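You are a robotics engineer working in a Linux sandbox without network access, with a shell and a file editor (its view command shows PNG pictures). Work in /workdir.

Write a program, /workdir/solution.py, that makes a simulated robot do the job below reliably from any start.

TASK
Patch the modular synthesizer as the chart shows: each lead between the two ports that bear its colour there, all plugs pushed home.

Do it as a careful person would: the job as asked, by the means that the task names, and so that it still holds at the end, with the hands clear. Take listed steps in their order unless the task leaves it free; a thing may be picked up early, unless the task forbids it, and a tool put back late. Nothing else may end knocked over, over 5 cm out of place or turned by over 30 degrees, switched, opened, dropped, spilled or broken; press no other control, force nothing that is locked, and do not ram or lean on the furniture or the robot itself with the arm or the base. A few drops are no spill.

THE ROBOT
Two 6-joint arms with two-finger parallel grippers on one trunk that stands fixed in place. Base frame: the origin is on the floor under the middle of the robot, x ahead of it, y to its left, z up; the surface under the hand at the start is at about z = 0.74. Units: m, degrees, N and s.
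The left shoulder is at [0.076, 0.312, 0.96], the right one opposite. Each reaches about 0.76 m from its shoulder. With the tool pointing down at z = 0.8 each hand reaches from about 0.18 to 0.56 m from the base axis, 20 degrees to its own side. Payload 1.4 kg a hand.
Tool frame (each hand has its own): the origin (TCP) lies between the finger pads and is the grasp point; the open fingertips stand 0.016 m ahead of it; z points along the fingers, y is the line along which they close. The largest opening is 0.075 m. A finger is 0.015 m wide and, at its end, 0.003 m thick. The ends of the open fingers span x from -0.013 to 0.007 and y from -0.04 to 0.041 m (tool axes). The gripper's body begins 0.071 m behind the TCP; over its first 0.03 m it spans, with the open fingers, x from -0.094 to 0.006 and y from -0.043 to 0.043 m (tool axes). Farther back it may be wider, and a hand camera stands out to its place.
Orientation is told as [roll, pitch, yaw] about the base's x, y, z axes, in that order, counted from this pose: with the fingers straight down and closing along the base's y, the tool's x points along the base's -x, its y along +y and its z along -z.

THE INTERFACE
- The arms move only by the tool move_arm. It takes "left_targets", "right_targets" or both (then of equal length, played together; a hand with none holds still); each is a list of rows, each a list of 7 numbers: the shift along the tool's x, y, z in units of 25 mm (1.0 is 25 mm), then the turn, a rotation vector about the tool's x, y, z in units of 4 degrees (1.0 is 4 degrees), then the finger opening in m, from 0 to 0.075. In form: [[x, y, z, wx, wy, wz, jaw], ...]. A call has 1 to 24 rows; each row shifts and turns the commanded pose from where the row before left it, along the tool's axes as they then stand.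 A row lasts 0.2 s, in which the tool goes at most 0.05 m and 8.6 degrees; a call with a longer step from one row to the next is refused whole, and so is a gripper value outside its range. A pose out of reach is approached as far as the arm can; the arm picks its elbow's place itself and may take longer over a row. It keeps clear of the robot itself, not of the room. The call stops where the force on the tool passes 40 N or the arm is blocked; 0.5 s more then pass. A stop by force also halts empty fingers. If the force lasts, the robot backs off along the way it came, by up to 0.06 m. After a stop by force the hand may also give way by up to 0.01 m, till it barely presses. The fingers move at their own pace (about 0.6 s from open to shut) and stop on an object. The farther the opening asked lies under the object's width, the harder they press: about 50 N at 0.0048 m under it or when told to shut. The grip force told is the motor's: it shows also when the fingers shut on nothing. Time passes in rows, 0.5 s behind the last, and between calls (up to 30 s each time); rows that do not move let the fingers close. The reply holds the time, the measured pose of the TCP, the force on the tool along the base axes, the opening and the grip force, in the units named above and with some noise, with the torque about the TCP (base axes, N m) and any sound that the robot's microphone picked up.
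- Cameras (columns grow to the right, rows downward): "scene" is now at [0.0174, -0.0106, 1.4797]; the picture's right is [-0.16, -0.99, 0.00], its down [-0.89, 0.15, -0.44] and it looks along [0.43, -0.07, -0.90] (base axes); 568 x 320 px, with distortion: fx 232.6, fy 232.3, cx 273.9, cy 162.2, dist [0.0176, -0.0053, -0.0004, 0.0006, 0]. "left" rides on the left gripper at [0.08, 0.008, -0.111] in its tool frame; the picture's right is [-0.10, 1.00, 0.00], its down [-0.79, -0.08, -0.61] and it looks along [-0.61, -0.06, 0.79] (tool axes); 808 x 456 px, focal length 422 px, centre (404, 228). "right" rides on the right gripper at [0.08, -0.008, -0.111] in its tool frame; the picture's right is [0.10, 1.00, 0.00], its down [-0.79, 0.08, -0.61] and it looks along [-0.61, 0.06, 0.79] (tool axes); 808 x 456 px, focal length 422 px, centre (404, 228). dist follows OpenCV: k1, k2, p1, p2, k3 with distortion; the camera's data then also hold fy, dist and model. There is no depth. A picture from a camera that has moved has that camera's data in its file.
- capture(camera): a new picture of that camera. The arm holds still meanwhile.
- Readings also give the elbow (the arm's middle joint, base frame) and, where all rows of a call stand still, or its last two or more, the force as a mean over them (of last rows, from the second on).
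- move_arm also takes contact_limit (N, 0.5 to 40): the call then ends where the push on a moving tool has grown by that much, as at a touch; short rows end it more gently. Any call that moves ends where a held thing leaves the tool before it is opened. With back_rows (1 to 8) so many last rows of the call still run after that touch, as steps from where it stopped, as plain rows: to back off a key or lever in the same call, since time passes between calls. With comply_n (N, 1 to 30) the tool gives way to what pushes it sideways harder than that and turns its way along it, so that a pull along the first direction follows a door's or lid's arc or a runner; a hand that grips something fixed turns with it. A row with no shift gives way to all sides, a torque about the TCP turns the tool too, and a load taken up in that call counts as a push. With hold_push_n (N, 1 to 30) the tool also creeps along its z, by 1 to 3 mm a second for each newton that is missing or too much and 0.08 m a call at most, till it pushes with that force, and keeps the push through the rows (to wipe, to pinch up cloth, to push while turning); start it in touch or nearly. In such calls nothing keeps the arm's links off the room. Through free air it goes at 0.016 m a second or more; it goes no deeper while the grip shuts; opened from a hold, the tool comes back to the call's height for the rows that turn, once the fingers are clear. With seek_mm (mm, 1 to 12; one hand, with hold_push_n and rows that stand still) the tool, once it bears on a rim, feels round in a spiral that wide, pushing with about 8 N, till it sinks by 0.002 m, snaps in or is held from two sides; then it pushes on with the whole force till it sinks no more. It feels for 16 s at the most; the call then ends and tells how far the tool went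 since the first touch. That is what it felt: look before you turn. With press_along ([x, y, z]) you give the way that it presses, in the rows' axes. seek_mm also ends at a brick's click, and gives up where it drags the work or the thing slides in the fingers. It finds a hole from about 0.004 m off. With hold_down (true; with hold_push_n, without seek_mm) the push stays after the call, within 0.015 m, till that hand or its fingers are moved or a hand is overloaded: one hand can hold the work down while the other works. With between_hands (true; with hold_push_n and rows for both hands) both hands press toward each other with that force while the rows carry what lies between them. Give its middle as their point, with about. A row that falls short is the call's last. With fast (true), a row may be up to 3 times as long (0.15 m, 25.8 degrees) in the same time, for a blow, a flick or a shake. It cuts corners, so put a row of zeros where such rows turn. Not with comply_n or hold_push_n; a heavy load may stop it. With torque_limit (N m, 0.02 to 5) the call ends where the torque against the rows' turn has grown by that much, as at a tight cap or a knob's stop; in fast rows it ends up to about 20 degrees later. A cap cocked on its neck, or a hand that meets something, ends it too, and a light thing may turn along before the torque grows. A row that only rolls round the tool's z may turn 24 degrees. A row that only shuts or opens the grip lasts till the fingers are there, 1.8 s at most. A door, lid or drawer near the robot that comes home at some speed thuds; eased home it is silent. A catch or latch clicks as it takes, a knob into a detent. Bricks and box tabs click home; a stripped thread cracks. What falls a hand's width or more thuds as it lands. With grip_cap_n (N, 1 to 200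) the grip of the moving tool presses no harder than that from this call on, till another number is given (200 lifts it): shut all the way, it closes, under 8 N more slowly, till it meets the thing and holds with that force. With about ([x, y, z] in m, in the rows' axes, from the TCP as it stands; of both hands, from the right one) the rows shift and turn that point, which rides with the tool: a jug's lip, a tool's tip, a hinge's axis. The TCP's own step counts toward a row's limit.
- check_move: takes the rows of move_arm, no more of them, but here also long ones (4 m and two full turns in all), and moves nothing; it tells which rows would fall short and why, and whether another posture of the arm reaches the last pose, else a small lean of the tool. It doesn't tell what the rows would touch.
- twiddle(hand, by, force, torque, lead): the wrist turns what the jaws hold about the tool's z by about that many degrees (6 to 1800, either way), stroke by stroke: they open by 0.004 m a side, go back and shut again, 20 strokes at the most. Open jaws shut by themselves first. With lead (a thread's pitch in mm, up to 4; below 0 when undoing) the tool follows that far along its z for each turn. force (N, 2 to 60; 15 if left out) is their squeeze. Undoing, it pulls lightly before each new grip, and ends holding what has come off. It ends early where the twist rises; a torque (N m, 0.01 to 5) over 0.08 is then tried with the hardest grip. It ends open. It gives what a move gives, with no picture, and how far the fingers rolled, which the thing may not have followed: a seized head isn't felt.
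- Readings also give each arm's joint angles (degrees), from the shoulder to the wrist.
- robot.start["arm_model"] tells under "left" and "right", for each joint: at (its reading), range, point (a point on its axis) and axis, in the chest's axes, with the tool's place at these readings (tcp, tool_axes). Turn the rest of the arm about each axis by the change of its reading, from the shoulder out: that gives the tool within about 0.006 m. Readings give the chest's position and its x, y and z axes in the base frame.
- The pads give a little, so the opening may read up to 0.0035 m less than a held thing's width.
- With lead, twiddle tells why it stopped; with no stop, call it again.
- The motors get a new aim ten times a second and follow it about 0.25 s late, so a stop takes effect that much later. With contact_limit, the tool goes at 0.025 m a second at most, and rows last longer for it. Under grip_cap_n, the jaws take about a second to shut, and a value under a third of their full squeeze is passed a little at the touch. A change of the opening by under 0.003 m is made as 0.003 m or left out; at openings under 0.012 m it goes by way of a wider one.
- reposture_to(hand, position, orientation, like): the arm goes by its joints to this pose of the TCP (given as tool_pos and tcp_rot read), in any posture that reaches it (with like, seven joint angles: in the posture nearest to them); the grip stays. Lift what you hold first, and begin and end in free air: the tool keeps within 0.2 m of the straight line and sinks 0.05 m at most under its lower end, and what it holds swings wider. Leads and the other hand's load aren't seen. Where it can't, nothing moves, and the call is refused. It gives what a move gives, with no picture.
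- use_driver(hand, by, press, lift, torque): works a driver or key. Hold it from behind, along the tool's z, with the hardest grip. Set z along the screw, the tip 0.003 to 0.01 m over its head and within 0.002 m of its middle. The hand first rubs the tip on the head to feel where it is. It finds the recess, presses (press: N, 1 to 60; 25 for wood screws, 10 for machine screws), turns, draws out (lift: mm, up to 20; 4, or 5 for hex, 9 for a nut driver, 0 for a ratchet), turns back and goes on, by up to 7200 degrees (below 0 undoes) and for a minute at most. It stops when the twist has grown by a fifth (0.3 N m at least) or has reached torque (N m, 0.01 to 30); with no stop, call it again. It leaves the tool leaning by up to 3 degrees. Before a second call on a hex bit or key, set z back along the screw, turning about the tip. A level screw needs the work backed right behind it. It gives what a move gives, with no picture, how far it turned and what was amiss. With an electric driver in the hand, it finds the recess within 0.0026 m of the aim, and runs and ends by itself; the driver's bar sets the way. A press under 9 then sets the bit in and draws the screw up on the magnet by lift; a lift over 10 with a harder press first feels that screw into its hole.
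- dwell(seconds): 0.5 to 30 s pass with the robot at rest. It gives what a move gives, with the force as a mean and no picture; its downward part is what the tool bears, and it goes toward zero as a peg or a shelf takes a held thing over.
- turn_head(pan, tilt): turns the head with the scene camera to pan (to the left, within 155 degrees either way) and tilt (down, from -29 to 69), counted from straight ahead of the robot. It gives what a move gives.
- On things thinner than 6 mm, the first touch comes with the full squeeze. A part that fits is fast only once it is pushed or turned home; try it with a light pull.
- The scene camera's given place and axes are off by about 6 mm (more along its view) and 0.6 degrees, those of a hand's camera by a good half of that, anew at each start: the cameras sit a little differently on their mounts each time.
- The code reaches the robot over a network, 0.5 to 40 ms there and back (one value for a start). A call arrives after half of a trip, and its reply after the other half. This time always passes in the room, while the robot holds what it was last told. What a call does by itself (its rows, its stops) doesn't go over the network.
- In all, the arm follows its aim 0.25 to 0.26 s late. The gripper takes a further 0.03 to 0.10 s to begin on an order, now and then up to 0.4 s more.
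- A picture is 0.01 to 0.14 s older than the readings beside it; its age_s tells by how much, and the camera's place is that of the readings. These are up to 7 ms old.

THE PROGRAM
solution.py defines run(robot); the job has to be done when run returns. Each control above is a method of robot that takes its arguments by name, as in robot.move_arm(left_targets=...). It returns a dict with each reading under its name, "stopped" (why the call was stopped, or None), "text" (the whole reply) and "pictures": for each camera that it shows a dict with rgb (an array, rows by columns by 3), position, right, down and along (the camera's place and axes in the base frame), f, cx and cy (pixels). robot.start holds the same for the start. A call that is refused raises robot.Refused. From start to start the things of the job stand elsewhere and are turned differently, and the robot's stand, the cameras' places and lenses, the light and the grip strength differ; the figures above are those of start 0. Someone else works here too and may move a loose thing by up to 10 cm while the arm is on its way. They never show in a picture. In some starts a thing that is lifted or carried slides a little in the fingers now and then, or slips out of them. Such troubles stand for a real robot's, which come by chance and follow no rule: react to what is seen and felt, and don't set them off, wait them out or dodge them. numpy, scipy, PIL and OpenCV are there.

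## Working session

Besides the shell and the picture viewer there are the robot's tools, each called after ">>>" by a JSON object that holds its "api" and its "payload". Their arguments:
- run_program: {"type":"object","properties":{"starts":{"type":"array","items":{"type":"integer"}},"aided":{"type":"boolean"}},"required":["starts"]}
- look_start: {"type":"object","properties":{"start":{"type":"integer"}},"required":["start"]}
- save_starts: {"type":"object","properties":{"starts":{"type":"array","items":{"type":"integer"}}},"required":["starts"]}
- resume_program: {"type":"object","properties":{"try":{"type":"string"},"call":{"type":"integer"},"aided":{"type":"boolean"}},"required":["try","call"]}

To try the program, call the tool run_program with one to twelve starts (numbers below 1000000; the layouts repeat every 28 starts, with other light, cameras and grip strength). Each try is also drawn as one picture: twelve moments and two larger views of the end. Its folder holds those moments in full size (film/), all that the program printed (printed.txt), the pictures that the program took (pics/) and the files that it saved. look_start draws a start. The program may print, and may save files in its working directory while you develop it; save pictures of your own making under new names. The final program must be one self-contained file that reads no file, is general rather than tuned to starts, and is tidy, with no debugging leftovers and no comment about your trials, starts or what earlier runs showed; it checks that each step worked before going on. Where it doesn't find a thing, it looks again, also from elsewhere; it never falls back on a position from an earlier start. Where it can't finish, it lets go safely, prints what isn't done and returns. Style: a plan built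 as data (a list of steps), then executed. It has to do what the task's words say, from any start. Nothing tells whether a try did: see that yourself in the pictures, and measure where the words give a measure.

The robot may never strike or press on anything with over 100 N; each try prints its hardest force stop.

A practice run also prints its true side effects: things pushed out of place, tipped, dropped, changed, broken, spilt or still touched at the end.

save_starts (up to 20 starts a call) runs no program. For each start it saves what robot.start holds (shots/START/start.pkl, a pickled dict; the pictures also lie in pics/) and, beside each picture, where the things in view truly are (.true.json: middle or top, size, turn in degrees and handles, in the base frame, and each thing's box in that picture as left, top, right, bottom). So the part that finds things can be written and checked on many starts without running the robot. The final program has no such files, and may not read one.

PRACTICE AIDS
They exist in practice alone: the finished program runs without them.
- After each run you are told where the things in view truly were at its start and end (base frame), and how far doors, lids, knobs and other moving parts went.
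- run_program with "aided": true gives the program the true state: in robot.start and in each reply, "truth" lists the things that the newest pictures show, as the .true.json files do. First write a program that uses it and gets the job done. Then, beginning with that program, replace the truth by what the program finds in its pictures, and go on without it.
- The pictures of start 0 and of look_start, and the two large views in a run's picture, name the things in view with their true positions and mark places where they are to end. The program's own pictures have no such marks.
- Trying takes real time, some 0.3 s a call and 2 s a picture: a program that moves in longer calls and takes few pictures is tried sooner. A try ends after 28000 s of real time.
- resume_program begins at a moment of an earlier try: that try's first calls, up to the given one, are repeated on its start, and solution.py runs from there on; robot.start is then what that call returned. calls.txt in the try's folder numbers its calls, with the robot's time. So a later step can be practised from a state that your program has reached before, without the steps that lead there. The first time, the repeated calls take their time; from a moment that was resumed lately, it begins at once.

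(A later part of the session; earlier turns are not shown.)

```bash
cd /workdir && cat src/d_plug.py src/e_chart.py
```

```text
# ---------------------------------------------------------------- plugs in pictures
# A plug is a pair (nose, way): the middle of the barrel's front face and the unit vector toward the pin's tip.

PIN, BARREL, BOOT, RADIUS, PIN_RADIUS = 0.014, 0.024, 0.012, 0.0055, 0.00175
SIGHT_STEPS = np.linspace(0.0, 0.9, 40) ** 2

# Hues are (log red/green, log green/blue) beside neutral grey.
LEAD_HUES = {'red': (0.80, 0.07), 'orange': (0.50, 0.66), 'yellow': (0.17, 1.02), 'green': (-0.45, 0.44),
             'blue': (-0.29, -0.35), 'purple': (0.27, -0.46), 'white': (0.03, 0.05)}
OTHER_HUES = {'grey': (0.0, 0.0), 'wood': (0.21, 0.38), 'shaded wood': (0.27, 0.48), 'cheek': (0.38, 0.22),
              'oscillator': (0.10, 0.47), 'filter': (-0.11, -0.05), 'envelope': (-0.07, 0.17),
              'amplifier': (0.16, 0.10), 'cloth': (-0.55, 0.05)}


def hues(rgb):
    logs = np.log(np.asarray(rgb, np.float32) + 4)
    return logs[..., :2] - logs[..., 1:]


def likeness(view, colour):
    """How much each pixel looks like a lead of this colour, from 0 to 1."""
    if colour not in view.maps:
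        rgb = cv2.GaussianBlur(view.rgb.astype(np.float32), (0, 0), 0.7)
        hue, light = hues(rgb) - view.cast, rgb.max(2) / view.white
        known = {**LEAD_HUES, **OTHER_HUES}
        own = known.pop(colour)
        if colour == 'white':
            del known['grey']

        def distance(h):
            return np.hypot(hue[..., 0] - np.float32(h[0]), hue[..., 1] - np.float32(h[1]))

        near, rival = distance(own), np.min([distance(h) for h in known.values()], 0)
        like = np.clip(0.5 + 1.5 * (rival - near) / (rival + near + 0.03), 0, 1)
        low, high = (0.70, 0.85) if colour == 'white' else (0.12, 0.22)
        view.maps[colour] = (like * np.clip((light - low) / (high - low), 0, 1)).astype(np.float32)
    return view.maps[colour]


def colour_cast(view, panel):
    """The camera's colour cast, from the tints of the panel's modules."""
    offs = []
    for k, name in ((2, 'filter'), (3, 'envelope'), (4, 'amplifier')):
        spots = [(x, (4 - 2 * k) * PORT_PITCH + y, 0) for x in (0.011, 0.014, 0.05, 0.054) for y in (-0.025, -0.004, 0.004, 0.025)]
        offs.append(np.median(hues(sample(view.rgb, view.project(apply(panel, spots)))), 0) - OTHER_HUES[name])
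    return np.median(offs, 0).astype(np.float32)


def radius_at(s):
    """The plug's radius, s metres ahead of its nose."""
    return np.interp(s, [-BARREL - BOOT, -BARREL - 1e-5, -BARREL], [0.0028, 0.004, RADIUS])


PROBES = np.array([(s, k * radius_at(s), 1.0) for s in np.arange(-0.034, -0.001, 0.0035) for k in (-0.65, 0, 0.65)]
                  + [(s, k * (radius_at(s) + 0.002), -1.3) for s in np.arange(-0.0355, 0, 0.0035) for k in (-1, 1)]
                  + [(s, k * 0.004, -2.0) for s in (0.0035, 0.007) for k in (-1, 0, 1)])


def plug_scores(view, colour, noses, ways, hidden=None):
    """How well plugs at these poses agree with the picture, from -1 to 1."""
    across = np.cross(ways, noses - view.pose[:3, 3])
    across /= np.linalg.norm(across, axis=-1, keepdims=True)
    points = noses[:, None] + PROBES[:, :1] * ways[:, None] + PROBES[:, 1:2] * across[:, None]
    uv = view.project(points)
    seen = view.inside(uv) if hidden is None else view.inside(uv) & ~hidden(view, points)
    like = sample(likeness(view, colour), uv)
    inner, outer = seen * np.maximum(PROBES[:, 2], 0), seen * np.maximum(-PROBES[:, 2], 0)
    return (like * inner).sum(1) / (inner.sum(1) + 2) - (like * outer).sum(1) / (outer.sum(1) + 1)


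def outline(eye, nose, way):
    """Points of the plug's outline as seen from eye: offsets from the axis, outward directions, places along the plug."""
    across = unit(np.cross(way, nose - eye))
    ahead = unit(np.cross(way, across) * (np.cross(way, across) @ (nose - eye))) * -np.sign(way @ (nose - eye))
    s = np.repeat(np.r_[np.arange(-0.0015, -0.023, -0.002), np.arange(-0.027, -0.0355, -0.002)], 2)
    sides = np.tile([1, -1], len(s) // 2)[:, None] * across
    rim, shoulder = (np.array([np.cos(a) * ahead + np.sin(a) * across for a in np.radians(angles)])
                     for angles in ((-54, -45, -36, -27, 27, 36, 45, 54), (-118, -122, 118, 122)))
    offsets = np.vstack([sides * radius_at(s)[:, None], rim * RADIUS, shoulder * RADIUS])
    return offsets, np.vstack([sides, [way] * 8, [-way] * 4]), np.r_[s, [0] * 8, [-BARREL] * 4]


def find_pin(view, nose, way, reach):
    """The pixel of the middle of the pin's round end, by its edges of whatever colour; or None."""
    sight = nose - view.pose[:3, 3]
    slope = np.linalg.norm(np.cross(way, unit(sight)))
    base, end = view.project([nose, nose + way * (PIN - PIN_RADIUS)])
    if slope < 0.55 or not view.inside(end, 8):
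        return None
    scale = view.f[0] / apply(inverse(view.pose), nose + way * PIN / 2)[2]
    along = unit(end - base)
    across = np.array([-along[1], along[0]])
    shown = np.linspace(0.15 + RADIUS / PIN * np.sqrt(1 - slope ** 2) / slope, 1, 6)
    angles = np.radians([90] * 6 + [-90] * 6 + [-55, -25, 0, 25, 55])
    shares = np.r_[shown, shown, [1] * 5]
    normals = np.cos(angles)[:, None] * along + np.sin(angles)[:, None] * across
    steps = np.mgrid[-1:1:21j, -1:1:21j].reshape(2, -1).T
    shifts = steps @ np.array([along * 0.7, across]) * reach * scale
    points = (base + shares[:, None] * (end - base) + normals * PIN_RADIUS * scale
              + (0.35 + 0.65 * shares[:, None]) * shifts[:, None])
    inner, outer = (np.log(sample(view.rgb, points + k * normals).astype(np.float32) + 15) for k in (-0.9, 0.9))
    change = np.linalg.norm(outer - inner, axis=2)
    scores = (change / (change + 0.2)).mean(1) - 0.03 * (steps ** 2).sum(1)
    return end + shifts[scores.argmax()] if scores.max() > 0.36 else None


def find_edges(view, colour, nose, way, reach, hidden):
    """Edges of the plug's colour near its expected outline: (offsets, places along, pixels, normals)."""
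    offsets, outward, s = outline(view.pose[:3, 3], nose, way)
    points = nose + s[:, None] * way + offsets
    uv = view.project(points)
    normals = view.project(points + 0.001 * outward) - uv
    normals /= np.linalg.norm(normals, axis=1, keepdims=True)
    scale = view.f[0] / np.linalg.norm(nose - view.pose[:3, 3])
    span = int(2 * max(2.5, reach * scale)) + 5
    steps = np.arange(-span, span + 1) * 0.5
    line = uv[:, None] + steps[:, None] * normals[:, None]
    like = sample(likeness(view, colour), line)
    rgb = sample(view.rgb, line).astype(np.float32)
    change = np.linalg.norm(rgb[:, 6:-2] - rgb[:, 2:-6], axis=2)
    drop = like[:, :-8] - like[:, 8:]
    merit = np.maximum(drop, 0) * np.sqrt(change) * np.exp(-0.5 * (steps[4:-4] / (0.6 * span)) ** 2)
    rows, best = np.arange(len(uv)), merit.argmax(1)
    window = np.clip(best[:, None] + np.arange(-2, 3), 0, merit.shape[1] - 1)
    weights = (merit[rows[:, None], window] + 1e-6) ** 2
    found = (steps[4:-4][window] * weights).sum(1) / weights.sum(1)
    good = (drop[rows, best] > 0.35) & view.inside(uv, 4)
    if hidden is not None:
        good &= ~hidden(view, points)
    return offsets[good], s[good], (uv + found[:, None] * normals)[good], normals[good]


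def tempered(misses):
    """Misses as they count in a fit: large ones count little more than small ones."""
    return np.sign(misses) * np.sqrt(np.log1p(misses ** 2))


def fit_plug(views, colour, plug, doubts, hidden=None):
    """Refines a plug by its edges in the views. doubts(nose, way) gives what is known beforehand, in sigmas.
    Returns the plug and, for each view, the number of edge points that bear it out."""
    nose, way = plug
    for reach in (0.003, 0.002, 0.001, 0.001):
        edges = [find_edges(view, colour, nose, way, reach, hidden) for view in views]
        pins = [(view, find_pin(view, nose, way, reach + 0.001)) for view in views if reach < 0.003]
        pins = [(view, uv) for view, uv in pins if uv is not None]
        tilts = np.linalg.svd(way[None])[2][1:]

        def moved(x):
            new_way = unit(way + x[3:] @ tilts)
            return nose + x[:3] + (new_way - way) * BARREL / 2, new_way

        def edge_misses(x):
            n, w = moved(x)
            return [((view.project(n + s[:, None] * w + offsets) - uv) * normals).sum(1)
                    for view, (offsets, s, uv, normals) in zip(views, edges)]

        def misses(x):
            n, w = moved(x)
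            ends = [view.project(n + w * (PIN - PIN_RADIUS)) - uv for view, uv in pins]
            return np.r_[0.6 * tempered(np.concatenate(edge_misses(x)) / 0.7), 2.5 * tempered(np.ravel(ends) / 1.5),
                         doubts(n, w), x[:3] / 0.02, x[3:] / 0.5]

        x = least_squares(misses, np.zeros(5), x_scale=[0.001] * 3 + [0.05] * 2, max_nfev=12).x
        support = [int((np.abs(m) < 1.2).sum()) for m in edge_misses(x)]
        nose, way = moved(x)
    return (nose, way), support


def lying_at(z, spread):
    return lambda nose, way: [(nose[2] - z) / spread, way[2] / 0.04]


def hanging_near(plug, spread):
    return lambda nose, way: np.r_[way[:2] / 0.12, (nose - plug[0]) / spread]


def spot_plugs(view, colour, level, slopes=(0,)):
    """Likely plugs of a colour, taken to lie at the height level(point): a list of (score, plug), best first."""
    thickness = cv2.distanceTransform((likeness(view, colour) > 0.5).astype(np.uint8), cv2.DIST_L2, 5)
    headings, tilts, shifts = (a.ravel() for a in np.meshgrid(np.radians(np.arange(0, 360, 7.5)), np.radians(slopes),
                                                              np.arange(0.004, 0.0221, 0.002)))
    ways = np.c_[np.cos(headings) * np.cos(tilts), np.sin(headings) * np.cos(tilts), np.sin(tilts)]
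    found = []
    for _ in range(40):
        _, depth, _, uv = cv2.minMaxLoc(thickness)
        if depth < 2.5:
            break
        point = view.on_level(uv, level(view.on_level(uv, PANEL_Z)))
        local = apply(inverse(view.pose), point)
        expected = view.f[0] * RADIUS / max(local[2], 0.05)
        cv2.circle(thickness, uv, int(max(depth * 1.5, 3)), 0, -1)
        if local[2] < 0.05 or not 0.5 < depth / expected < 1.7:
            continue
        noses = point + shifts[:, None] * ways
        scores = plug_scores(view, colour, noses, ways)
        best = scores.argmax()
        if scores[best] > 0.45:
            found.append((scores[best], (noses[best], ways[best])))
    distinct = []
    for score, plug in sorted(found, key=lambda item: -item[0]):
        if all(np.linalg.norm(middle(plug) - middle(other)) > 0.012 for _, other in distinct):
            distinct.append((score, plug))
    return distinct


def middle(plug):
    return plug[0] - plug[1] * BARREL / 2


def tip_of(plug):
    return plug[0] + plug[1] * PIN


def carried(T, plug):
    return apply(T, plug[0]), T[:3, :3] @ plug[1]


def behind_fingers(hands):
    """A test of which points the hands (tool pose, opening) hide from a camera."""
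    def hidden_by(tool, opening, view, points):
        eye, local = apply(inverse(tool), view.pose[:3, 3]), apply(inverse(tool), points)
        x, y, z = np.moveaxis(local[..., None, :] + SIGHT_STEPS[:, None] * (eye - local)[..., None, :], -1, 0)
        back, out = 0.017 - z, np.abs(y) - opening / 2
        finger = (back > 0) & (back < 0.09) & (x < 0.008) & (x > -0.008 - 0.55 * back) & (out > -0.001)
        body = (back > 0.08) & (back < 0.2) & (x < 0.012) & (x > -0.095) & (out < 0.045)
        return (finger & (out < 0.005 + 0.33 * back) | body).any(-1)
    return lambda view, points: np.any([hidden_by(*hand, view, points) for hand in hands], 0)


def find_hanging(views, colour, around):
    """The best place for an upright plug near a point: (score, plug)."""
    eye = views[0].pose[:3, 3]
    across = unit(np.cross(around - eye, UP))
    a, b = (g.ravel() for g in np.meshgrid(np.arange(-0.08, 0.08, 0.002), np.arange(-0.06, 0.07, 0.002)))
    noses = around + a[:, None] * across + b[:, None] * UP
    scores = plug_scores(views[0], colour, noses, np.tile(-UP, (len(noses), 1)))
    best = (-1, None)
    for _ in range(6):
        k = scores.argmax()
        line = noses[k] + np.arange(-0.08, 0.08, 0.0015)[:, None] * unit(noses[k] - eye)
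        total = np.mean([plug_scores(view, colour, line, np.tile(-UP, (len(line), 1))) for view in views], 0)
        best = max(best, (total.max(), line[total.argmax()]), key=lambda item: item[0])
        scores[np.linalg.norm(noses - noses[k], axis=1) < 0.008] = -1
    return best[0], (best[1], -UP)


def refit_hanging(view, colour, plug):
    """A hanging plug in one near picture, where its size tells how far off it is; and the edges that bear it out."""
    across = unit(np.cross(plug[0] - view.pose[:3, 3], UP))
    a, b = np.mgrid[-12:13, -6:7].reshape(2, -1, 1) * 0.001
    noses = plug[0] + a * across + b * UP
    start = noses[plug_scores(view, colour, noses, np.tile(plug[1], (len(noses), 1))).argmax()], plug[1]
    return fit_plug([view], colour, start, hanging_near(start, 0.004))


# ---------------------------------------------------------------- plugs in the fingers
# A hold is a plug in the tool frame. Its slant is the angle from the fingers' direction toward the hand's camera.

PAD = np.array([-0.004, 0.0, 0.012])        # the middle of the pads' contact with a plug that was picked off a surface
DEEP_PAD = np.array([-0.003, 0.0, 0.009])   # the same for a plug that was taken in the air


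def hold_at(slant, ahead=0.015, pad=PAD):
    way = np.array([np.sin(np.radians(slant)), 0, np.cos(np.radians(slant))])
    return pad + way * ahead, way


def slant_of(hold):
    return np.degrees(np.arctan2(hold[1][0], hold[1][2]))


def grip_of(hold):
    """How far the nose stands ahead of the pads' middle, and how far the plug's axis passes outside of it."""
    offset = hold[0] - PAD
    return offset @ hold[1], offset @ (-hold[1][2], 0, hold[1][0])


def firmly_held(hold, slants):
    ahead, outside = grip_of(hold)
    return slants[0] <= slant_of(hold) <= slants[1] and 0.0085 < ahead < 0.024 and -0.010 < outside < 0.007


def swivelled(hold, slant):
    """The hold after the plug has turned between the pads to this slant."""
    ahead = grip_of(hold)[0]
    return hold_at(slant, ahead, hold[0] - hold[1] * ahead)


def fit_hold(views, colour, tool, hold, spread, hidden):
    """The hold that the views show, near an expected one; and the edge points that bear it out in each view."""
    slide, swing = spread
    steps = np.array([(a, b) for a in np.arange(-2.5, 2.6, 0.25) for b in np.arange(-2.5, 2.6, 0.5)])
    holds = [(nose + way * slide * b, way) for a, b in steps for nose, way in [swivelled(hold, slant_of(hold) + swing * a)]]
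    noses, ways = (np.array(part) for part in zip(*(carried(tool, h) for h in holds)))
    scores = np.mean([plug_scores(view, colour, noses, ways, hidden) for view in views], 0)
    start = holds[(scores - 0.015 * (steps ** 2).sum(1)).argmax()]

    def doubts(nose, way):
        now = carried(inverse(tool), (nose, way))
        return np.r_[(middle(now) - middle(hold) * (1, 0, 1)) / (slide, 0.001, slide),
                     (slant_of(now) - slant_of(hold)) / swing, now[1][1] / 0.02]

    plug, support = fit_plug(views, colour, carried(tool, start), doubts, hidden)
    return carried(inverse(tool), plug), support


def gripping(plug, hold, heading):
    """The tool pose that has the plug in this hold, with the fingers pointing as nearly along heading as can be."""
    def axes(way, toward):
        side = unit(np.cross(way, toward))
        return np.c_[way, side, np.cross(way, side)]

    R = axes(plug[1], heading) @ axes(hold[1], (-hold[1][2], 0, hold[1][0])).T
    return frame(R, plug[0] - R @ hold[0])


def picking(plug, hold):
    """The tool pose that picks up a lying plug in this hold."""
    return gripping((plug[0], unit(plug[1] * (1, 1, 0))), hold, -UP * np.sign(hold[1][0]))


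# ---------------------------------------------------------------- the chart
# Chart frame: like the panel's, of which the chart's diagram is an enlargement; the card leans back.

CHART_SCALE, CHART_LEAN, CHART_FOOT = 1.25, np.radians(60), 0.146
CARD = np.array([(-0.135, -0.205, -0.03), (0.162, 0.205, 0.0)])
DOT_HUES = {'red': (0.98, 0.08), 'orange': (0.53, 0.82), 'yellow': (0.13, 1.05), 'green': (-0.53, 0.45),
            'blue': (-0.42, -0.45), 'purple': (0.27, -0.54)}


def chart_pose(x, y, yaw):
    axes = turn(UP * yaw) @ turn((0, -CHART_LEAN, 0))
    return frame(axes, np.array([x, y, TABLE_Z]) + axes[:, 0] * CHART_FOOT)


def chart_sketch(points):
    """The rough look of the chart's diagram, whatever its leads are."""
    x, y = points[..., 0] / CHART_SCALE, points[..., 1] / CHART_SCALE
    rgb = np.empty(x.shape + (3,), np.float32)
    rgb[:] = (220, 212, 190)
    inset = np.minimum(0.065 - abs(x - 0.040), 5 * PORT_PITCH - abs(y))
    rgb[inset > 0] = MODULE_TINTS[np.clip((2.5 - y / (2 * PORT_PITCH)).astype(int), 0, 4)][inset > 0]
    rgb[abs(inset) < 0.0012] = 60
    return rgb


def find_chart(view):
    """The best match of the chart's sketch in a picture: (score, chart pose)."""
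    sheet, stamp = Sheet(-0.11, 0.22, -0.42, 0.42, 0.003), Sheet(-0.039, 0.141, -0.201, 0.201, 0.003)
    sketch = cv2.GaussianBlur(opponent(chart_sketch(stamp.points)), (0, 0), 1.0) * np.float32([0.5, 1, 1])
    colours = opponent(cv2.GaussianBlur(view.rgb, (0, 0), 1.5)) * np.float32([0.5, 1, 1])

    def match(x, yaw):
        pose = chart_pose(x, 0, yaw)
        look = sheet.draw(view, colours, inverse(view.pose) @ pose)[0]
        _, score, _, (col, row) = cv2.minMaxLoc(cv2.matchTemplate(look, sketch, cv2.TM_CCOEFF_NORMED))
        return score, x, yaw, pose @ frame(p=(*(sheet.place((row, col)) - stamp.origin), 0))

    best = (-1.0, 0.54, 0.0, None)
    for spans in ((0.12, 0.45), (0.04, 0.15), (0.012, 0.05)):
        best = max((match(best[1] + a * spans[0], best[2] + b * spans[1])
                    for a in np.linspace(-1, 1, 5) for b in np.linspace(-1, 1, 5)), key=lambda m: m[0])
    return best[0], best[3]


def stood_on_table(chart, eye):
    """The chart moved along the line of sight till its foot is on the table."""
    sight = chart[:3, 3] - eye
    return frame(p=sight * (chart_pose(0, 0, 0)[2, 3] - chart[2, 3]) / min(sight[2], -0.1)) @ chart


def read_dots(view, chart):
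    """The chart's leads as {colour: two ports}, or None unless each colour marks just two."""
    sheet = Sheet(-0.03, 0.075, -0.2, 0.2, 0.001)
    rgb, seen = sheet.draw(view, view.rgb, inverse(view.pose) @ chart)
    look = opponent(rgb)
    disc = cv2.getStructuringElement(cv2.MORPH_ELLIPSE, (13, 13)).astype(np.float32)
    rim = cv2.getStructuringElement(cv2.MORPH_ELLIPSE, (21, 21)).astype(np.float32)
    rim -= np.pad(cv2.getStructuringElement(cv2.MORPH_ELLIPSE, (17, 17)), 2)
    standing_out = np.linalg.norm(cv2.filter2D(look, -1, disc / disc.sum()) - cv2.filter2D(look, -1, rim / rim.sum()), axis=2)
    places = np.array(list(PORTS.values()))[:, :2] * CHART_SCALE
    shifts, skews = np.mgrid[-8:9, -8:9].reshape(2, -1).T * sheet.pitch, np.mgrid[-4:5, -4:5].reshape(2, -1).T * 0.008
    cells = sheet.index(places + shifts[:, None, None] + skews[:, None] * places[:, 1:]).reshape(-1, len(PORTS), 2)
    fits = np.sqrt(standing_out[cells[..., 0], cells[..., 1]]).sum(1)
    leads = {}
    for port, (row, col) in zip(PORTS, cells[fits.argmax()]):
        if not seen[row, col]:
            return None
        dot = rgb[row - 6:row + 7, col - 6:col + 7][disc > 0]
        light = dot.max(1) / np.percentile(rgb[row - 12:row + 13, col - 12:col + 13].max(2), 70)
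        hue = hues(dot) - view.cast
        tinted = np.linalg.norm(hue, axis=1) > 0.3
        nearest = np.linalg.norm(hue[:, None] - list(DOT_HUES.values()), axis=2).argmin(1)
        votes = {name: (tinted & (nearest == k)).sum() for k, name in enumerate(DOT_HUES)}
        votes.update({'white': (~tinted & (light > 0.8)).sum(), 'black': (~tinted & (light < 0.45)).sum()})
        colour = max(votes, key=votes.get)
        LOG('   dot', port, sorted(((int(n), c) for c, n in votes.items()), reverse=True)[:2])
        if colour != 'black':
            leads.setdefault(colour, []).append(port)
    if leads and all(len(ports) == 2 for ports in leads.values()):
        return {colour: tuple(sorted(leads[colour], key=lambda port: port[::-1])) for colour in LEAD_HUES if colour in leads}
    return None
```

```bash
cd /workdir && cat src/f_rig.py
```

```text
# ---------------------------------------------------------------- moving and looking

OPEN = 0.075
# Balls (x, y, z, radius) that cover a hand behind its fingertips, in its tool frame.
HAND_BALLS = np.array([(-0.008, 0, -0.018, 0.020), (-0.022, 0, -0.048, 0.034), (-0.044, 0, -0.088, 0.056),
                       (-0.044, 0, -0.135, 0.045), (-0.055, 0, -0.185, 0.050), (0.086, 0, -0.120, 0.032),
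                       (0.030, 0, -0.135, 0.022)])
BALL_RADII = np.r_[HAND_BALLS[:, 3], [0.048] * 9]
BASE_PLATE = np.array([(-0.3, -0.5, 0.78), (0.155, 0.5, 0.86)])
HEAD_POST = np.array([(-0.1, -0.04, 0.78), (0.06, 0.04, 1.5)])
CASE = np.array([(-0.030, -0.165, -0.048), (0.109, 0.165, 0.0)])
PATCH_FIELD = np.array([(-0.006, -0.143, 0.0), (0.082, 0.143, 0.036)])


class Trouble(Exception):
    """A step did not work."""


def lifted(pose, height):
    return frame(p=UP * height) @ pose


def compass(degrees):
    return np.array([np.cos(np.radians(degrees)), np.sin(np.radians(degrees)), 0])


def box_distance(box, points):
    beyond = np.maximum(box[0] - points, points - box[1])
    return np.linalg.norm(np.maximum(beyond, 0), axis=-1) + np.minimum(beyond.max(-1), 0)


def balls(tool, pivots, axes):
    """The centres of the balls that cover a hand and its arm."""
    motor = pivots[4] + 0.012 * axes[4] * np.sign(axes[4] @ (pivots[4] - pivots[5]))
    return np.vstack([apply(tool, HAND_BALLS[:, :3]), motor, np.linspace(pivots[3], pivots[2], 5),
                      np.linspace(pivots[2], pivots[1], 4)[1:]])


class Hand:
    """One arm, moved and read in true poses."""

    def __init__(self, rig, name):
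        self.rig, self.name = rig, name
        self.side = 1 if name == 'left' else -1
        self.link = Linkage(rig.robot.start, name)
        self.commanded = self.told
        self.jaw = min(self.width, OPEN)
        self.held = None            # the plug in the fingers, in the tool frame
        self.cast = np.array([0.03, 0.08], np.float32)

    @property
    def other(self):
        return self.rig.hands[self.name == 'left']

    @property
    def told(self):
        return tool_pose(self.rig.reply, self.name)

    @property
    def q(self):
        rounded = np.radians(self.rig.reply[self.name + '_joint angles'])[self.link.used]
        q = self.link.solve(self.told, rounded)
        return rounded if q is None else q

    @property
    def pose(self):
        return self.link.true_pose(self.q)

    @property
    def width(self):
        return self.rig.reply[self.name + '_gripper_width']

    def angles(self, pose, spare=1.0):
        """The joint angles for a pose, or None if they come within spare degrees of a limit."""
        q = self.link.angles_for(pose, self.q)
        return q if self.link.slack(q) >= spare else None

    def rows(self, poses):
        """The rows of move_arm that lead the commanded pose through these poses, as they are read."""
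        steps = [inverse(a) @ b for a, b in zip([self.commanded] + poses, poses)]
        return [[float(v) for v in (*step[:3, 3] / 0.025, *np.degrees(rotvec(step[:3, :3])) / 4, self.jaw)]
                for step in steps]

    def send(self, rows, **options):
        return self.rig.call('move_arm', **{self.name + '_targets': rows}, **options)

    def resync(self):
        self.commanded = self.told

    def go(self, *poses, **options):
        return self.rig.move({self: poses}, **options)

    def shift(self, by, step=0.01, **options):
        """Shifts the commanded pose in a straight line. Tells whether it got there without a stop."""
        n = int(np.linalg.norm(by) / step) + 1
        return self.rig.play({self: [frame(p=np.asarray(by) * (k + 1) / n) @ self.commanded for k in range(n)]}, **options)

    def settle(self, pose, within=0.0007, tries=4):
        """Works the rest of the error out against the joints' friction."""
        for _ in range(tries):
            error = pose[:3, 3] - self.pose[:3, 3]
            LOG('   settle', np.round(error * 1000, 1), round(gap(pose, self.pose)[1], 1))
            if np.linalg.norm(error) < within:
                break
            self.shift(error)

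    def grip(self, jaw, **options):
        self.jaw = jaw
        self.send([[0, 0, 0, 0, 0, 0, jaw]], **options)

    def look(self):
        view = self.rig.picture(self.name)
        view.pose, view.cast = self.pose @ self.link.camera_in_tool(), self.cast
        return view

    def aimed_at(self, point, distance, bearing, dip):
        """The tool pose whose camera sees the point, from a bearing and down by dip (degrees), clear of the fingers."""
        axes = tool_axes(0, dip - 64, bearing)
        return frame(axes, point - axes @ (self.link.camera[:3, 3] + distance * np.array([-0.44, 0, 0.90])))


class Rig:
    """The robot, with what it has learnt about itself and about the room."""

    def __init__(self, robot):
        self.robot, self.reply = robot, robot.start
        self.hands = [Hand(self, name) for name in HANDS]
        self.calibration = Calibration({hand.name: hand.link for hand in self.hands})
        self.panel = Panel()
        self.chart = chart_pose(0.50, 0.0, 0.0)
        self.calibrated = False

    def call(self, control, **arguments):
        self.reply = getattr(self.robot, control)(**arguments)
        return self.reply

    def picture(self, camera):
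        return View(self.robot.capture(camera=camera)['pictures'][camera])

    def clearance(self, angles, alone=False):
        """The least room (m) round the arms that have these joint angles; an arm left out stays where it is."""
        true, told = {}, {}
        for hand in self.hands:
            link, q = hand.link, angles[hand] if hand in angles else hand.q
            true[hand], told[hand] = balls(*link.chain(q + link.offsets, link.seat())), balls(*link.chain(q))
        rooms = [(np.linalg.norm(a[:, None] - b[None], axis=2) - BALL_RADII[:, None] - BALL_RADII).min()
                 for a, b in (true.values(), told.values()) if not alone]
        for hand in angles:
            centres = true[hand]
            distances = [centres[:, 2] - TABLE_Z, box_distance(CARD, apply(inverse(self.chart), centres)) - 0.01]
            distances += [box_distance(box, c) for box in (BASE_PLATE, HEAD_POST) for c in (centres, told[hand])]
            if self.calibration.rough:
                local = apply(inverse(self.calibration.panel()), centres)
                distances += [box_distance(CASE, local), box_distance(PATCH_FIELD, local) + (np.arange(len(local)) < 2)]
            margins = np.min(distances, 0) - BALL_RADII
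            rooms.append(margins[:-2].min())
        return min(rooms)

    def choose(self, options, room=0.008, spare=6.0, alone=False, index=False):
        """The first of the options {hand: pose} that is in reach and clear, else the clearest."""
        best = (-0.004, None)
        for k, option in enumerate(options):
            angles = {hand: hand.angles(pose, spare) for hand, pose in option.items()}
            if all(q is not None for q in angles.values()):
                clearance = self.clearance(angles, alone)
                if clearance > best[0]:
                    best = (clearance, k if index else option)
                if clearance >= room:
                    break
        if best[1] is None:
            raise Trouble('no pose in reach is clear')
        return best[1]

    def play(self, paths, **options):
        """Leads the commanded poses along paths {hand: poses}. Tells whether they got through without a stop."""
        for first in range(0, max(map(len, paths.values())), 24):
            parts = {hand: poses[first:first + 24] for hand, poses in paths.items()}
            reply = self.call('move_arm', **{hand.name + '_targets': hand.rows(part) for hand, part in parts.items()},
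                              **options)
            for hand, part in parts.items():
                hand.commanded = hand.told if reply['stopped'] else part[-1]
            if reply['stopped']:
                self.check_holds()
                return False
        self.check_holds()
        return True

    def squeeze(self, hands, newtons):
        self.call('move_arm', **{hand.name + '_targets': [[0.0] * 7] for hand in hands}, grip_cap_n=newtons)

    def check_holds(self):
        lost = [hand for hand in self.hands if hand.held is not None and hand.width < 0.006]
        for hand in lost:
            hand.held = None
        if lost:
            raise Trouble('a plug has slipped out')

    def joint_paths(self, goals):
        """Closely spaced joint angles {hand: angles} from the commanded poses through goals {hand: poses}."""
        paths = {}
        for hand, poses in goals.items():
            start = hand.link.solve(hand.commanded, hand.q)
            stops = [hand.q if start is None else start] + [hand.angles(pose) for pose in poses]
            if any(q is None for q in stops):
                return None
            paths[hand] = np.vstack([stops[:1]] + [np.linspace(a, b, 13)[1:] for a, b in zip(stops, stops[1:])])
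        return paths

    def move(self, goals, step=0.035, spin=7.5, **options):
        """Moves the hands through goals {hand: poses}, by their joints. Only a call with options may stop early."""
        paths = self.joint_paths(goals)
        if paths is None:
            raise Trouble('a pose is out of reach')
        tools = [[hand.link.chain(q)[0] for q in path] for hand, path in paths.items()]
        costs = np.max([[np.max(np.divide(gap(a, b), (step, spin))) for a, b in zip(t, t[1:])] for t in tools], 0)
        along = np.r_[0, np.cumsum(costs + 1e-9)]
        marks = np.linspace(0, along[-1], int(along[-1]) + 2)[1:]
        done = self.play({hand: [hand.link.chain(q)[0] for q in interp1d(along, path, axis=0)(marks)]
                          for hand, path in paths.items()}, **options)
        if options:
            return done
        misses = np.array([gap(hand.commanded, hand.told) for hand in goals])
        LOG('   arrived', np.round(misses * [1000, 1], 1).tolist())
        for hand, (distance, angle) in zip(goals, misses):
            if distance > 0.007 or angle > 2.5:
                hand.resync()
        if not done or (misses > (0.025, 10)).any():
            raise Trouble('a move was stopped or fell short')
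        return True

    def travel(self, goals, **pace):
        """Moves the hands to goals {hand: pose} by the lowest way that is clear."""
        best, starts = (-np.inf, None), {hand: hand.pose for hand in goals}
        rest = {hand: hand.q for hand in self.hands if hand not in goals}
        for up, down in ((0, 0), (0.06, 0), (0, 0.06), (0.06, 0.06), (0.12, 0.06), (0.06, 0.12), (0.12, 0.12), (0.2, 0.2)):
            route = {hand: [lifted(starts[hand], up)] * bool(up) + [lifted(goal, down)] * bool(down) + [goal]
                     for hand, goal in goals.items()}
            paths = self.joint_paths(route)
            if paths is None:
                continue
            rooms = [self.clearance({**rest, **dict(zip(paths, qs))}) for qs in list(zip(*paths.values()))[::2]]
            room = min(rooms) - min(rooms[0], rooms[-1], 0.02)
            best = max(best, (room, route), key=lambda item: item[0])
            if room > -0.002:
                break
        LOG('   travel', round(best[0], 3), best[1] and [len(r) for r in best[1].values()])
        if best[0] < -0.03:
            raise Trouble('there is no clear way')
        self.move(best[1], **pace)

    def sight_panel(self, hand, view, guess=None):
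        """Finds the panel in a hand's picture and learns from it. Gives the panel's pose as that hand has to take
        it, and sets the picture's pose by the panel; or gives None."""
        expected = inverse(view.pose) @ (self.calibration.panel() if guess is None else guess)
        found = self.panel.locate(view, expected, self.calibrated and guess is None)
        if found is None:
            LOG('   panel', hand.name, 'not found')
            return None
        in_camera, places = found
        if not self.panel.learnt:
            self.panel.learn(view, in_camera)
        seen = hand.pose @ hand.link.camera_in_tool() @ in_camera
        if self.calibrated and np.linalg.norm(apply(seen - self.calibration.panel(), places), axis=1).mean() > 0.006:
            LOG('   PANEL MOVED', np.round(seen[:3, 3], 4))
            self.calibration.place_panel(seen)
        self.calibration.add(hand.name, hand.q, in_camera, places)
        self.calibration.fit()
        view.pose = self.calibration.panel() @ inverse(in_camera)
        LOG('   panel', hand.name, len(places), np.round(gap(view.pose @ inverse(hand.link.camera_in_tool()), hand.pose) * np.array([1000, 1]), 1))
        return hand.pose @ hand.link.camera_in_tool() @ in_camera

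    def sight_with_both(self, views):
        """sight_panel for pictures {hand: view}, of which one at least has to show the panel."""
        panels = {hand: self.sight_panel(hand, view) for hand, view in views.items()}
        if all(panel is None for panel in panels.values()):
            panels = {hand: self.sight_panel(hand, view, find_panel_roughly(view)[1]) for hand, view in views.items()}
        if all(panel is None for panel in panels.values()):
            raise Trouble('the panel is not to be seen')
        return {hand: self.calibration.panel() if panel is None else panel for hand, panel in panels.items()}
```

```bash
cd /workdir && cat src/g_job.py
```

```text
# ---------------------------------------------------------------- the job

PICK_SLANT, SEAT_SLANT = 57.0, 21.0
SEATABLE, TURNABLE = (2.0, 33.0), (2.0, 74.0)       # slants from which a plug is pushed home, or turned at the wall
ROUNDS_PER_LEAD = 14
# Tilts (degrees; toward the camera, sideways) through which a plug is rocked under the push till it snaps in.
ROCKING = ((0, 0), (4, 0), (-4, 0), (0, 3), (0, -3), (8, 0), (-8, 0), (0, 0))


class Job:
    def __init__(self, robot):
        self.rig = Rig(robot)
        self.hands = self.rig.hands
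        self.leads = {}         # colour: its two ports, from the chart
        self.seated = {}        # port: colour
        self.nearest = {}       # colour: the hand that last saw that lead lying loose

    @property
    def panel(self):
        return self.rig.calibration.panel()

    @property
    def holders(self):
        return [hand for hand in self.hands if hand.held is not None]

    def rest_pose(self, hand):
        return frame(tool_axes(0, -10, 0), (0.27, 0.40 * hand.side, 1.0))

    def rest(self, *hands):
        self.rig.travel({hand: self.rest_pose(hand) for hand in hands or self.hands})

    # ------------------------------------------------------------ getting to know the scene

    def calibrate(self):
        """Finds the panel, and learns from it how each hand and its camera truly stand."""
        rig = self.rig
        for hand in self.hands:
            hand.jaw = OPEN
        rig.move({hand: [frame(tool_axes(0, 0, 0), (0.25, 0.45 * hand.side, 1.02))] for hand in self.hands})
        scene = rig.picture('scene')
        rig.calibration.place_panel(find_panel_roughly(scene)[1])
        rig.chart = stood_on_table(find_chart(scene)[1], scene.pose[:3, 3])
        for hand in self.hands[::-1]:
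            views = []
            for y, distance, bearing, dip in ((0, .28, 0, 56), (-.05, .22, -35, 55), (.06, .2, -80, 62),
                                              (0, .24, -10, 42), (.05, .22, 20, 60)):
                hand.go(hand.aimed_at(apply(self.panel, (0.03, y * hand.side, 0)), distance, bearing * hand.side, dip))
                views.append(hand.look())
                rig.sight_panel(hand, views[-1], find_panel_roughly(views[0])[1] if len(views) == 1 else None)
            hand.cast = colour_cast(views[0], self.panel)
            LOG('cast', hand.cast)
            tips = find_finger_tips(views, hand.link.camera, hand.width) or []
            rig.calibration.tips[hand.name] = [(corner, (uv - views[0].c) / views[0].f) for corner, uv in tips]
            rig.calibration.fit()
            self.rest(hand)
        rig.calibrated = True

    def read_chart(self):
        rig = self.rig
        for hand, distance in zip(self.hands[::-1] * 2, (0.40, 0.44, 0.46, 0.38)):
            hand.jaw = 0.0
            aim = apply(rig.chart, (0.045, 0, 0))
            rig.travel(rig.choose({hand: hand.aimed_at(aim, distance, -12 * hand.side, dip)} for dip in (24, 18, 12)))
            view = hand.look()
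            score, chart = find_chart(view)
            KEEP(rig, view, 'chart')
            leads = read_dots(view, chart) if score > 0.5 else None
            LOG('chart', round(score, 2), leads)
            self.rest(hand)
            if leads:
                self.leads, rig.chart = leads, stood_on_table(chart, view.pose[:3, 3])
                return
        raise Trouble('the chart cannot be read')

    # ------------------------------------------------------------ fetching a lead

    def level(self, point):
        """The height of a plug's axis if it lies at this place."""
        over_case = box_distance(CASE[:, :2], apply(inverse(self.panel), point)[:2]) < 0
        return PANEL_Z + RADIUS if over_case else TABLE_Z + 0.012

    def loose_plugs(self, view, colour):
        plugs = []
        for score, plug in spot_plugs(view, colour, self.level):
            plug, support = fit_plug([view], colour, plug, lying_at(plug[0][2], 0.003))
            LOG('   plug', colour, round(score, 2), support, np.round(middle(plug), 4), np.round(plug[1], 2))
            if score > 0.7 and support[0] > 25:
                plugs.append(plug)
        KEEP(self.rig, view, 'loose_' + colour, *plugs)
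        return plugs

    def vantages(self, colour):
        """Where to look for a lead: at the trays first, then over the whole table."""
        hands = sorted(self.hands, key=lambda hand: hand is not self.nearest.get(colour))
        spots = [(hand, 0.34, 0.315, 90, 88) for hand in hands]
        spots += [(hand, x, y, 0, 78) for y in (0.12, 0.36) for hand in hands for x in (0.40, 0.31, 0.49, 0.23)]
        for hand, x, y, bearing, dip in spots:
            aim = np.array([x, self.panel[1, 3] + y * hand.side, TABLE_Z + 0.02])
            yield hand, [hand.aimed_at(aim, 0.33, bearing * hand.side, dip - less) for less in (0, 12, 24)]

    def grasps(self, plugs):
        """Ways {hand: pose} to pick up one of these plugs, the handiest first, each with its plug and hold."""
        for slant in (PICK_SLANT, 72, -PICK_SLANT, 90, -90):
            for plug in sorted(plugs, key=lambda p: abs(p[0][0] - 0.35)):
                for hand in sorted(self.hands, key=lambda h: -h.side * plug[0][1]):
                    yield {hand: picking(plug, hold_at(slant))}, plug, hold_at(slant)

    def search(self, colour):
        """Looks for a loose plug that a hand can pick up: (hand, plug, hold)."""
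        for hand, poses in self.vantages(colour):
            try:
                hand.jaw = 0.0
                self.rig.travel(self.rig.choose({hand: pose, hand.other: self.rest_pose(hand.other)} for pose in poses))
                view = hand.look()
                for other in set(self.leads) - set(self.seated.values()) - set(self.nearest):
                    if any(score > 0.7 for score, _ in spot_plugs(view, other, self.level)):
                        self.nearest[other] = hand
                ways = list(self.grasps(self.loose_plugs(view, colour)))
                best = self.rig.choose(({h: lifted(pose, 0.012) for h, pose in way[0].items()} for way in ways), alone=True, index=True)
            except Trouble as trouble:
                LOG('   search:', trouble)
                continue
            return (*ways[best][0], *ways[best][1:])
        raise Trouble(f'the {colour} lead is not to be found')

    def pick_up(self, colour):
        rig = self.rig
        hand, plug, hold = self.search(colour)
        self.nearest[colour], hand.jaw = hand, 0.028
        for height in (0.07, 0.018, 0.018):
            rig.travel({hand: lifted(picking(plug, hold), height), hand.other: self.rest_pose(hand.other)})
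            plugs = self.loose_plugs(hand.look(), colour)
            if not plugs:
                raise Trouble(f'the {colour} plug is no longer there')
            before, plug = plug, min(plugs, key=lambda p: np.linalg.norm(middle(p) - middle(plug)))
            if height < 0.05 and np.linalg.norm((middle(plug) - middle(before))[:2]) < 0.008:
                break
        grasp = picking(plug, hold)
        hand.go(lifted(grasp, 0.010))
        hand.settle(lifted(grasp, 0.010), 0.001, 2)
        hand.shift(-UP * 0.024, 0.002, contact_limit=6)
        self.close_on(hand, hold)
        hand.go(lifted(grasp, 0.03), lifted(grasp, 0.18))

    def close_on(self, hand, hold):
        hand.grip(0.0, grip_cap_n=200)
        if not 0.0075 < hand.width < 0.0125:
            hand.grip(0.028)
            raise Trouble('the fingers did not close on the plug')
        hand.held = hold

    # ------------------------------------------------------------ getting a plug into each hand

    def hang_pose(self, holder):
        roll = np.radians(-90 if slant_of(holder.held) > -20 else 90) * holder.side
        return frame(tool_axes(0, -60, -30 * holder.side) @ turn(UP * roll), (0.35, 0.15 * holder.side, 1.22))

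    def passing(self, holder):
        """Poses in which the hands pass each other between hanging a lead and holding it side by side."""
        side = holder.side
        return {holder: frame(tool_axes(-45 * side, -15, 30 * side), (0.39, 0.30 * side, 1.11)),
                holder.other: frame(tool_axes(0, -50, 50 * side), (0.34, 0.14 * side, 0.95))}

    def take_free_end(self, colour, holder):
        """Lets the lead hang from one hand and takes its other plug with the other."""
        rig, taker, side = self.rig, holder.other, holder.side
        high = self.hang_pose(holder)
        if gap(holder.pose, high)[0] > 0.02:
            self.rest(taker)
            here = holder.pose[:3, 3]
            holder.go(frame(high[:3, :3], (*(here[:2] * 0.8 + high[:2, 3] * 0.2), max(here[2], 1.13))), high, step=0.025)
        around = holder.pose[:3, 3] - high[:3, :3] @ holder.held[1] * 0.055 - UP * 0.305
        views, taker.jaw = [], 0.04
        for bearing, dip in ((35, 26), (85, 24)):
            rig.travel({taker: taker.aimed_at(around + UP * 0.015, 0.25, bearing * side, dip)})
            rig.call('dwell', seconds=1.0)
            views.append(taker.look())
        score, plug = find_hanging(views, colour, around)
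        plug, support = fit_plug(views, colour, plug, hanging_near(plug, 0.01))
        LOG('   hanging', round(score, 2), support, np.round(plug[0] - around, 3), np.round(plug[1], 2), TRUE(rig, colour, plug))
        for view in views: KEEP(rig, view, 'hang_' + colour, plug)
        if score < 0.5:
            raise Trouble('the hanging plug is not to be seen')
        hold, heading = hold_at(PICK_SLANT, 0.016, DEEP_PAD), compass(60 * side)
        for short in (0.035, 0.0, 0.0):
            goal = frame(p=-short * heading) @ gripping(plug, hold, heading)
            taker.go(goal, step=0.015)
            if not short:
                taker.settle(goal, 0.001, 2)
            view = taker.look()
            plug, support = refit_hanging(view, colour, plug)
            LOG('   hanging', support, np.round((plug[0] - around) * 1000, 1), np.round(plug[1], 2), np.round((middle(carried(inverse(taker.pose), plug)) - middle(hold)) * 1000, 1), TRUE(rig, colour, plug))
            KEEP(rig, view, 'hang_' + colour, plug)
            if gap(gripping(plug, hold, heading), taker.pose)[0] < 0.0025:
                break
        self.close_on(taker, hold)
        CHECKPOINT(self, 'taken')
        passing, facing = self.passing(holder), self.facing(0.19)
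        rig.move({hand: [passing[hand], facing[hand]] for hand in self.hands})

    def hand_back(self, hand):
        """Lets go of a badly held plug so that it hangs from the other hand."""
        holder, side = hand.other, hand.other.side
        high = self.hang_pose(holder)
        low = frame(tool_axes(0, -55, 60 * side), high[:3, 3] + (0, 0.045 * side, -0.26))
        passing, facing = self.passing(holder), self.facing(0.19)
        self.rig.move({h: [facing[h], passing[h], last] for h, last in ((holder, high), (hand, low))})
        hand.held = None
        hand.grip(0.04)
        hand.go(frame(p=-0.08 * compass(60 * side)) @ low)

    # ------------------------------------------------------------ turning plugs in the fingers

    def facing(self, height=0.12):
        """Poses over the panel from which each hand sees the ports and the other's plug."""
        centre = apply(self.panel, (-0.005, 0, height)) * (1, 0.6, 1)
        return {hand: frame(tool_axes(0, -12, -28 * hand.side), centre + (0, 0.093 * hand.side, 0)) for hand in self.hands}

    def measure(self, colour, spread, tag):
        """Looks with both hands' cameras and learns how the plugs are held, which may have changed by spread
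        (m, degrees). Gives the panel's pose as each hand has to take it."""
        views = {hand: hand.look() for hand in self.hands}
        panels = self.rig.sight_with_both(views)
        tools = {hand: view.pose @ inverse(hand.link.camera_in_tool()) for hand, view in views.items()}
        hidden = behind_fingers([(tools[hand], hand.width) for hand in self.hands])
        for hand in self.holders:
            hand.held, support = fit_hold(list(views.values()), colour, tools[hand], hand.held, spread, hidden)
            LOG('   hold', hand.name, np.round(hand.held[0] * 1000, 1), round(slant_of(hand.held), 1), np.round(np.array(grip_of(hand.held)) * 1000, 1), support, TRUTH(self.rig, colour, hand))
            for view in views.values(): KEEP(self.rig, view, f'{tag}_{colour}_{hand.name}', carried(tools[hand], hand.held))
        return panels

    def wall_pose(self, hand, slant, depth, panel):
        """The tool pose that has the pin's tip so deep in the case's back wall, with the plug turned to this slant."""
        axes = panel[:3, :3] @ tool_axes(0, -17, -8 * hand.side)
        spot = (CASE[1, 0] + PIN_RADIUS - depth, 0.09 * hand.side - 0.5 * self.panel[1, 3], -0.012)
        return frame(axes, apply(panel, spot) - axes @ tip_of(swivelled(hand.held, slant)))

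    def swivel(self, turning, panels):
        """Presses the pins against the case's back wall, lightly held, till the plugs lie nearly along the fingers."""
        rig = self.rig

        def pose(hand, done, depth, height=0.0):
            if hand not in turning:
                done, depth = 0, -0.012
            slant = slant_of(hand.held) * (1 - done) + SEAT_SLANT * done
            return lifted(self.wall_pose(hand, slant, depth, panels[hand]), height)

        rig.move({h: [pose(h, 0, -0.012, 0.11), pose(h, 0, -0.008, 0.02), pose(h, 0, -0.008)] for h in self.hands})
        CHECKPOINT(self, 'wall')
        rig.squeeze(turning, 3)
        rig.move({hand: [pose(hand, done, depth) for done, depth in ((0, 0.002), (0.25, 0.007), (1, 0.008))]
                  for hand in turning}, step=0.003, contact_limit=25)
        outward = self.panel[:3, 0]
        for _ in range(3):
            short = {hand: (hand.pose - pose(hand, 1, 0))[:3, 3] @ outward for hand in turning}
            LOG('   short', np.round(np.array(list(short.values())) * 1000, 1))
            if max(short.values()) < 0.0015:
                break
            rig.play({hand: [frame(p=-outward * np.clip(by, 0, 0.005)) @ hand.commanded] for hand, by in short.items()})
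        rig.squeeze(turning, 200)
        for hand in turning:
            hand.held = swivelled(hand.held, SEAT_SLANT)
        facing = self.facing()
        rig.move({h: [pose(h, 0, -0.01), pose(h, 0, -0.01, 0.12), facing[h]] for h in self.hands})

    def ready_both(self, colour):
        """Gets both held plugs fit for the ports. Tells whether they are; if not, a badly held one now hangs free."""
        self.rig.move({hand: [lifted(hand.pose, max(0.0, pose[2, 3] - hand.pose[2, 3])), pose]
                       for hand, pose in self.facing().items()})
        for attempt in range(3):
            panels = self.measure(colour, (0.003, 9), 'before' if attempt == 0 else 'after')
            for hand in self.hands:
                if not firmly_held(hand.held, TURNABLE):
                    self.hand_back(hand)
                    return False
            turning = [hand for hand in self.hands if not firmly_held(hand.held, SEATABLE)]
            if not turning:
                return True
            self.swivel(turning, panels)
        raise Trouble('a plug does not turn in the fingers')

    # ------------------------------------------------------------ plugging in

    def stations(self, hand, hold, port):
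        """Poses for a hand over a port, and for the other hand to watch it from the side."""
        side, spot = hand.side, apply(self.panel, PORTS[port])
        for heading in (35, 50, 20, 65):
            over = gripping((spot + UP * 0.024, -UP), hold, compass(-heading * side))
            for apart, ahead, bearing in ((0.15, 0, 45), (0.17, 0, 45), (0.15, 0.03, 60), (0.17, -0.03, 40)):
                yield {hand: over, hand.other: frame(tool_axes(0, -18, bearing * side), spot + (ahead, -apart * side, 0.09))}

    def seat(self, colour, hand, port):
        rig = self.rig
        station = rig.choose(self.stations(hand, hand.held, port))
        heading = -station[hand][:3, 0]
        rig.move({h: [lifted(pose, 0.08 if h is hand else 0.03), pose] for h, pose in station.items()})
        CHECKPOINT(self, 'over')
        for attempt in range(4):
            spot = apply(self.measure(colour, (0.002, 4), 'seat')[hand], PORTS[port])
            if not firmly_held(hand.held, (-5, 38)):
                raise Trouble('the plug has slid in the fingers')
            error = tip_of(carried(hand.pose, hand.held)) - spot
            LOG('   tip - port', np.round(error * 1000, 1), np.round(carried(hand.pose, hand.held)[1], 2))
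            goal = gripping((spot + UP * (PIN + 0.005), -UP), hand.held, heading)
            if gap(goal, hand.pose)[1] > 1.5:
                hand.go(goal)
            hand.settle(goal, 0.001, 3)
            if np.linalg.norm(error[:2]) > 0.008 and attempt == 0:
                continue
            if self.push_home(hand, spot):
                self.seated[port] = colour
                return self.let_go(hand)
            hand.shift(UP * 0.025, 0.004)
            hand.go(lifted(goal, 0.004))
        raise Trouble('the plug does not go home')

    def push_home(self, hand, spot):
        """Lowers the pin into the port and pushes, rocking the plug if it binds. Tells whether it snapped in."""
        def height():
            return carried(hand.pose, hand.held)[0][2] - spot[2]

        def push(rows, **options):
            down = [float(v) for v in -UP @ hand.pose[:3, :3]]
            reply = hand.send(rows, hold_push_n=20, press_along=down, **options)
            hand.resync()
            self.rig.check_holds()
            LOG('   nose', round(height() * 1000, 1), 'snap' in reply['text'])
            return 'snap' in reply['text']

        hand.shift(-UP * (height() + 0.002), 0.002, contact_limit=8)
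        LOG('   nose', round(height() * 1000, 1), np.round((tip_of(carried(hand.pose, hand.held)) - spot) * 1000, 1))
        if height() > PIN - 0.0025:
            if push([[0.0] * 7] * 4, seek_mm=4):
                return True
            if height() > PIN - 0.006:
                return False
        for before, tilt in zip(ROCKING[:1] + ROCKING, ROCKING):
            pitch, lean = np.subtract(tilt, before) / 4 / 6
            rows = [[0.0] * 7] * 2 + [[0, 0, 0, float(lean), float(pitch), 0, 0]] * 6
            if push(rows, about=[float(v) for v in hand.held[0]]):
                return True
        return False

    def let_go(self, hand):
        hand.shift(UP * 0.003)
        hand.held = None
        hand.grip(0.02)
        hand.go(hand.pose @ frame(p=(0.004, 0, -0.03)), lifted(hand.pose @ frame(p=(0.03, 0, -0.06)), 0.02))

    def unplug(self, hand, port):
        """Draws a lead's one seated plug out again."""
        rig, hold = self.rig, hold_at(SEAT_SLANT, 0.016)
        station = rig.choose(self.stations(hand, hold, port))
        heading, hand.jaw = -station[hand][:3, 0], 0.022
        station[hand] = lifted(station[hand] @ frame(p=(0.03, 0, -0.03)), 0.01)
        rig.move({h: [lifted(pose, 0.04), pose] for h, pose in station.items()})
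        spot = apply(rig.sight_with_both({h: h.look() for h in self.hands})[hand], PORTS[port])
        grasp = gripping((spot, -UP), hold, heading)
        hand.go(grasp @ frame(p=(0.015, 0, -0.015)), grasp, step=0.01)
        hand.settle(grasp, 0.001, 2)
        del self.seated[port]
        self.close_on(hand, hold)
        hand.shift(UP * 0.03, 0.003)
        hand.go(lifted(grasp, 0.09))

    # ------------------------------------------------------------ one lead, whatever happens to it

    def patch(self, colour):
        for _ in range(ROUNDS_PER_LEAD):
            done = [port for port in self.leads[colour] if port in self.seated]
            if len(done) == 2:
                return
            try:
                if done:
                    self.unplug(self.holders[0].other if self.holders else self.hands[done[0] != self.leads[colour][0]], done[0])
                elif not self.holders:
                    self.pick_up(colour)
                    CHECKPOINT(self, 'picked')
                elif len(self.holders) == 1:
                    self.take_free_end(colour, self.holders[0])
                elif self.ready_both(colour):
                    CHECKPOINT(self, 'turned')
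                    for hand, port in zip(self.hands, self.leads[colour]):
                        self.seat(colour, hand, port)
                        CHECKPOINT(self, 'seated')
            except Trouble as trouble:
                LOG('TROUBLE', colour, trouble)
                DEV_TROUBLE(self)
                self.back_off()
        raise Trouble('it did not work in many tries')

    def back_off(self):
        """After trouble: grips firmly what is held, frees the empty fingers and rises clear."""
        rig = self.rig
        try:
            for hand in self.hands:
                hand.resync()
                hand.grip(0.0 if hand.held is not None else max(hand.jaw, 0.022), grip_cap_n=200)
            rig.move({hand: [lifted(hand.pose, np.clip(0.92 - hand.pose[2, 3], 0, 0.12))] for hand in self.hands}, step=0.02)
        except Trouble as trouble:
            LOG('   back off:', trouble)
```

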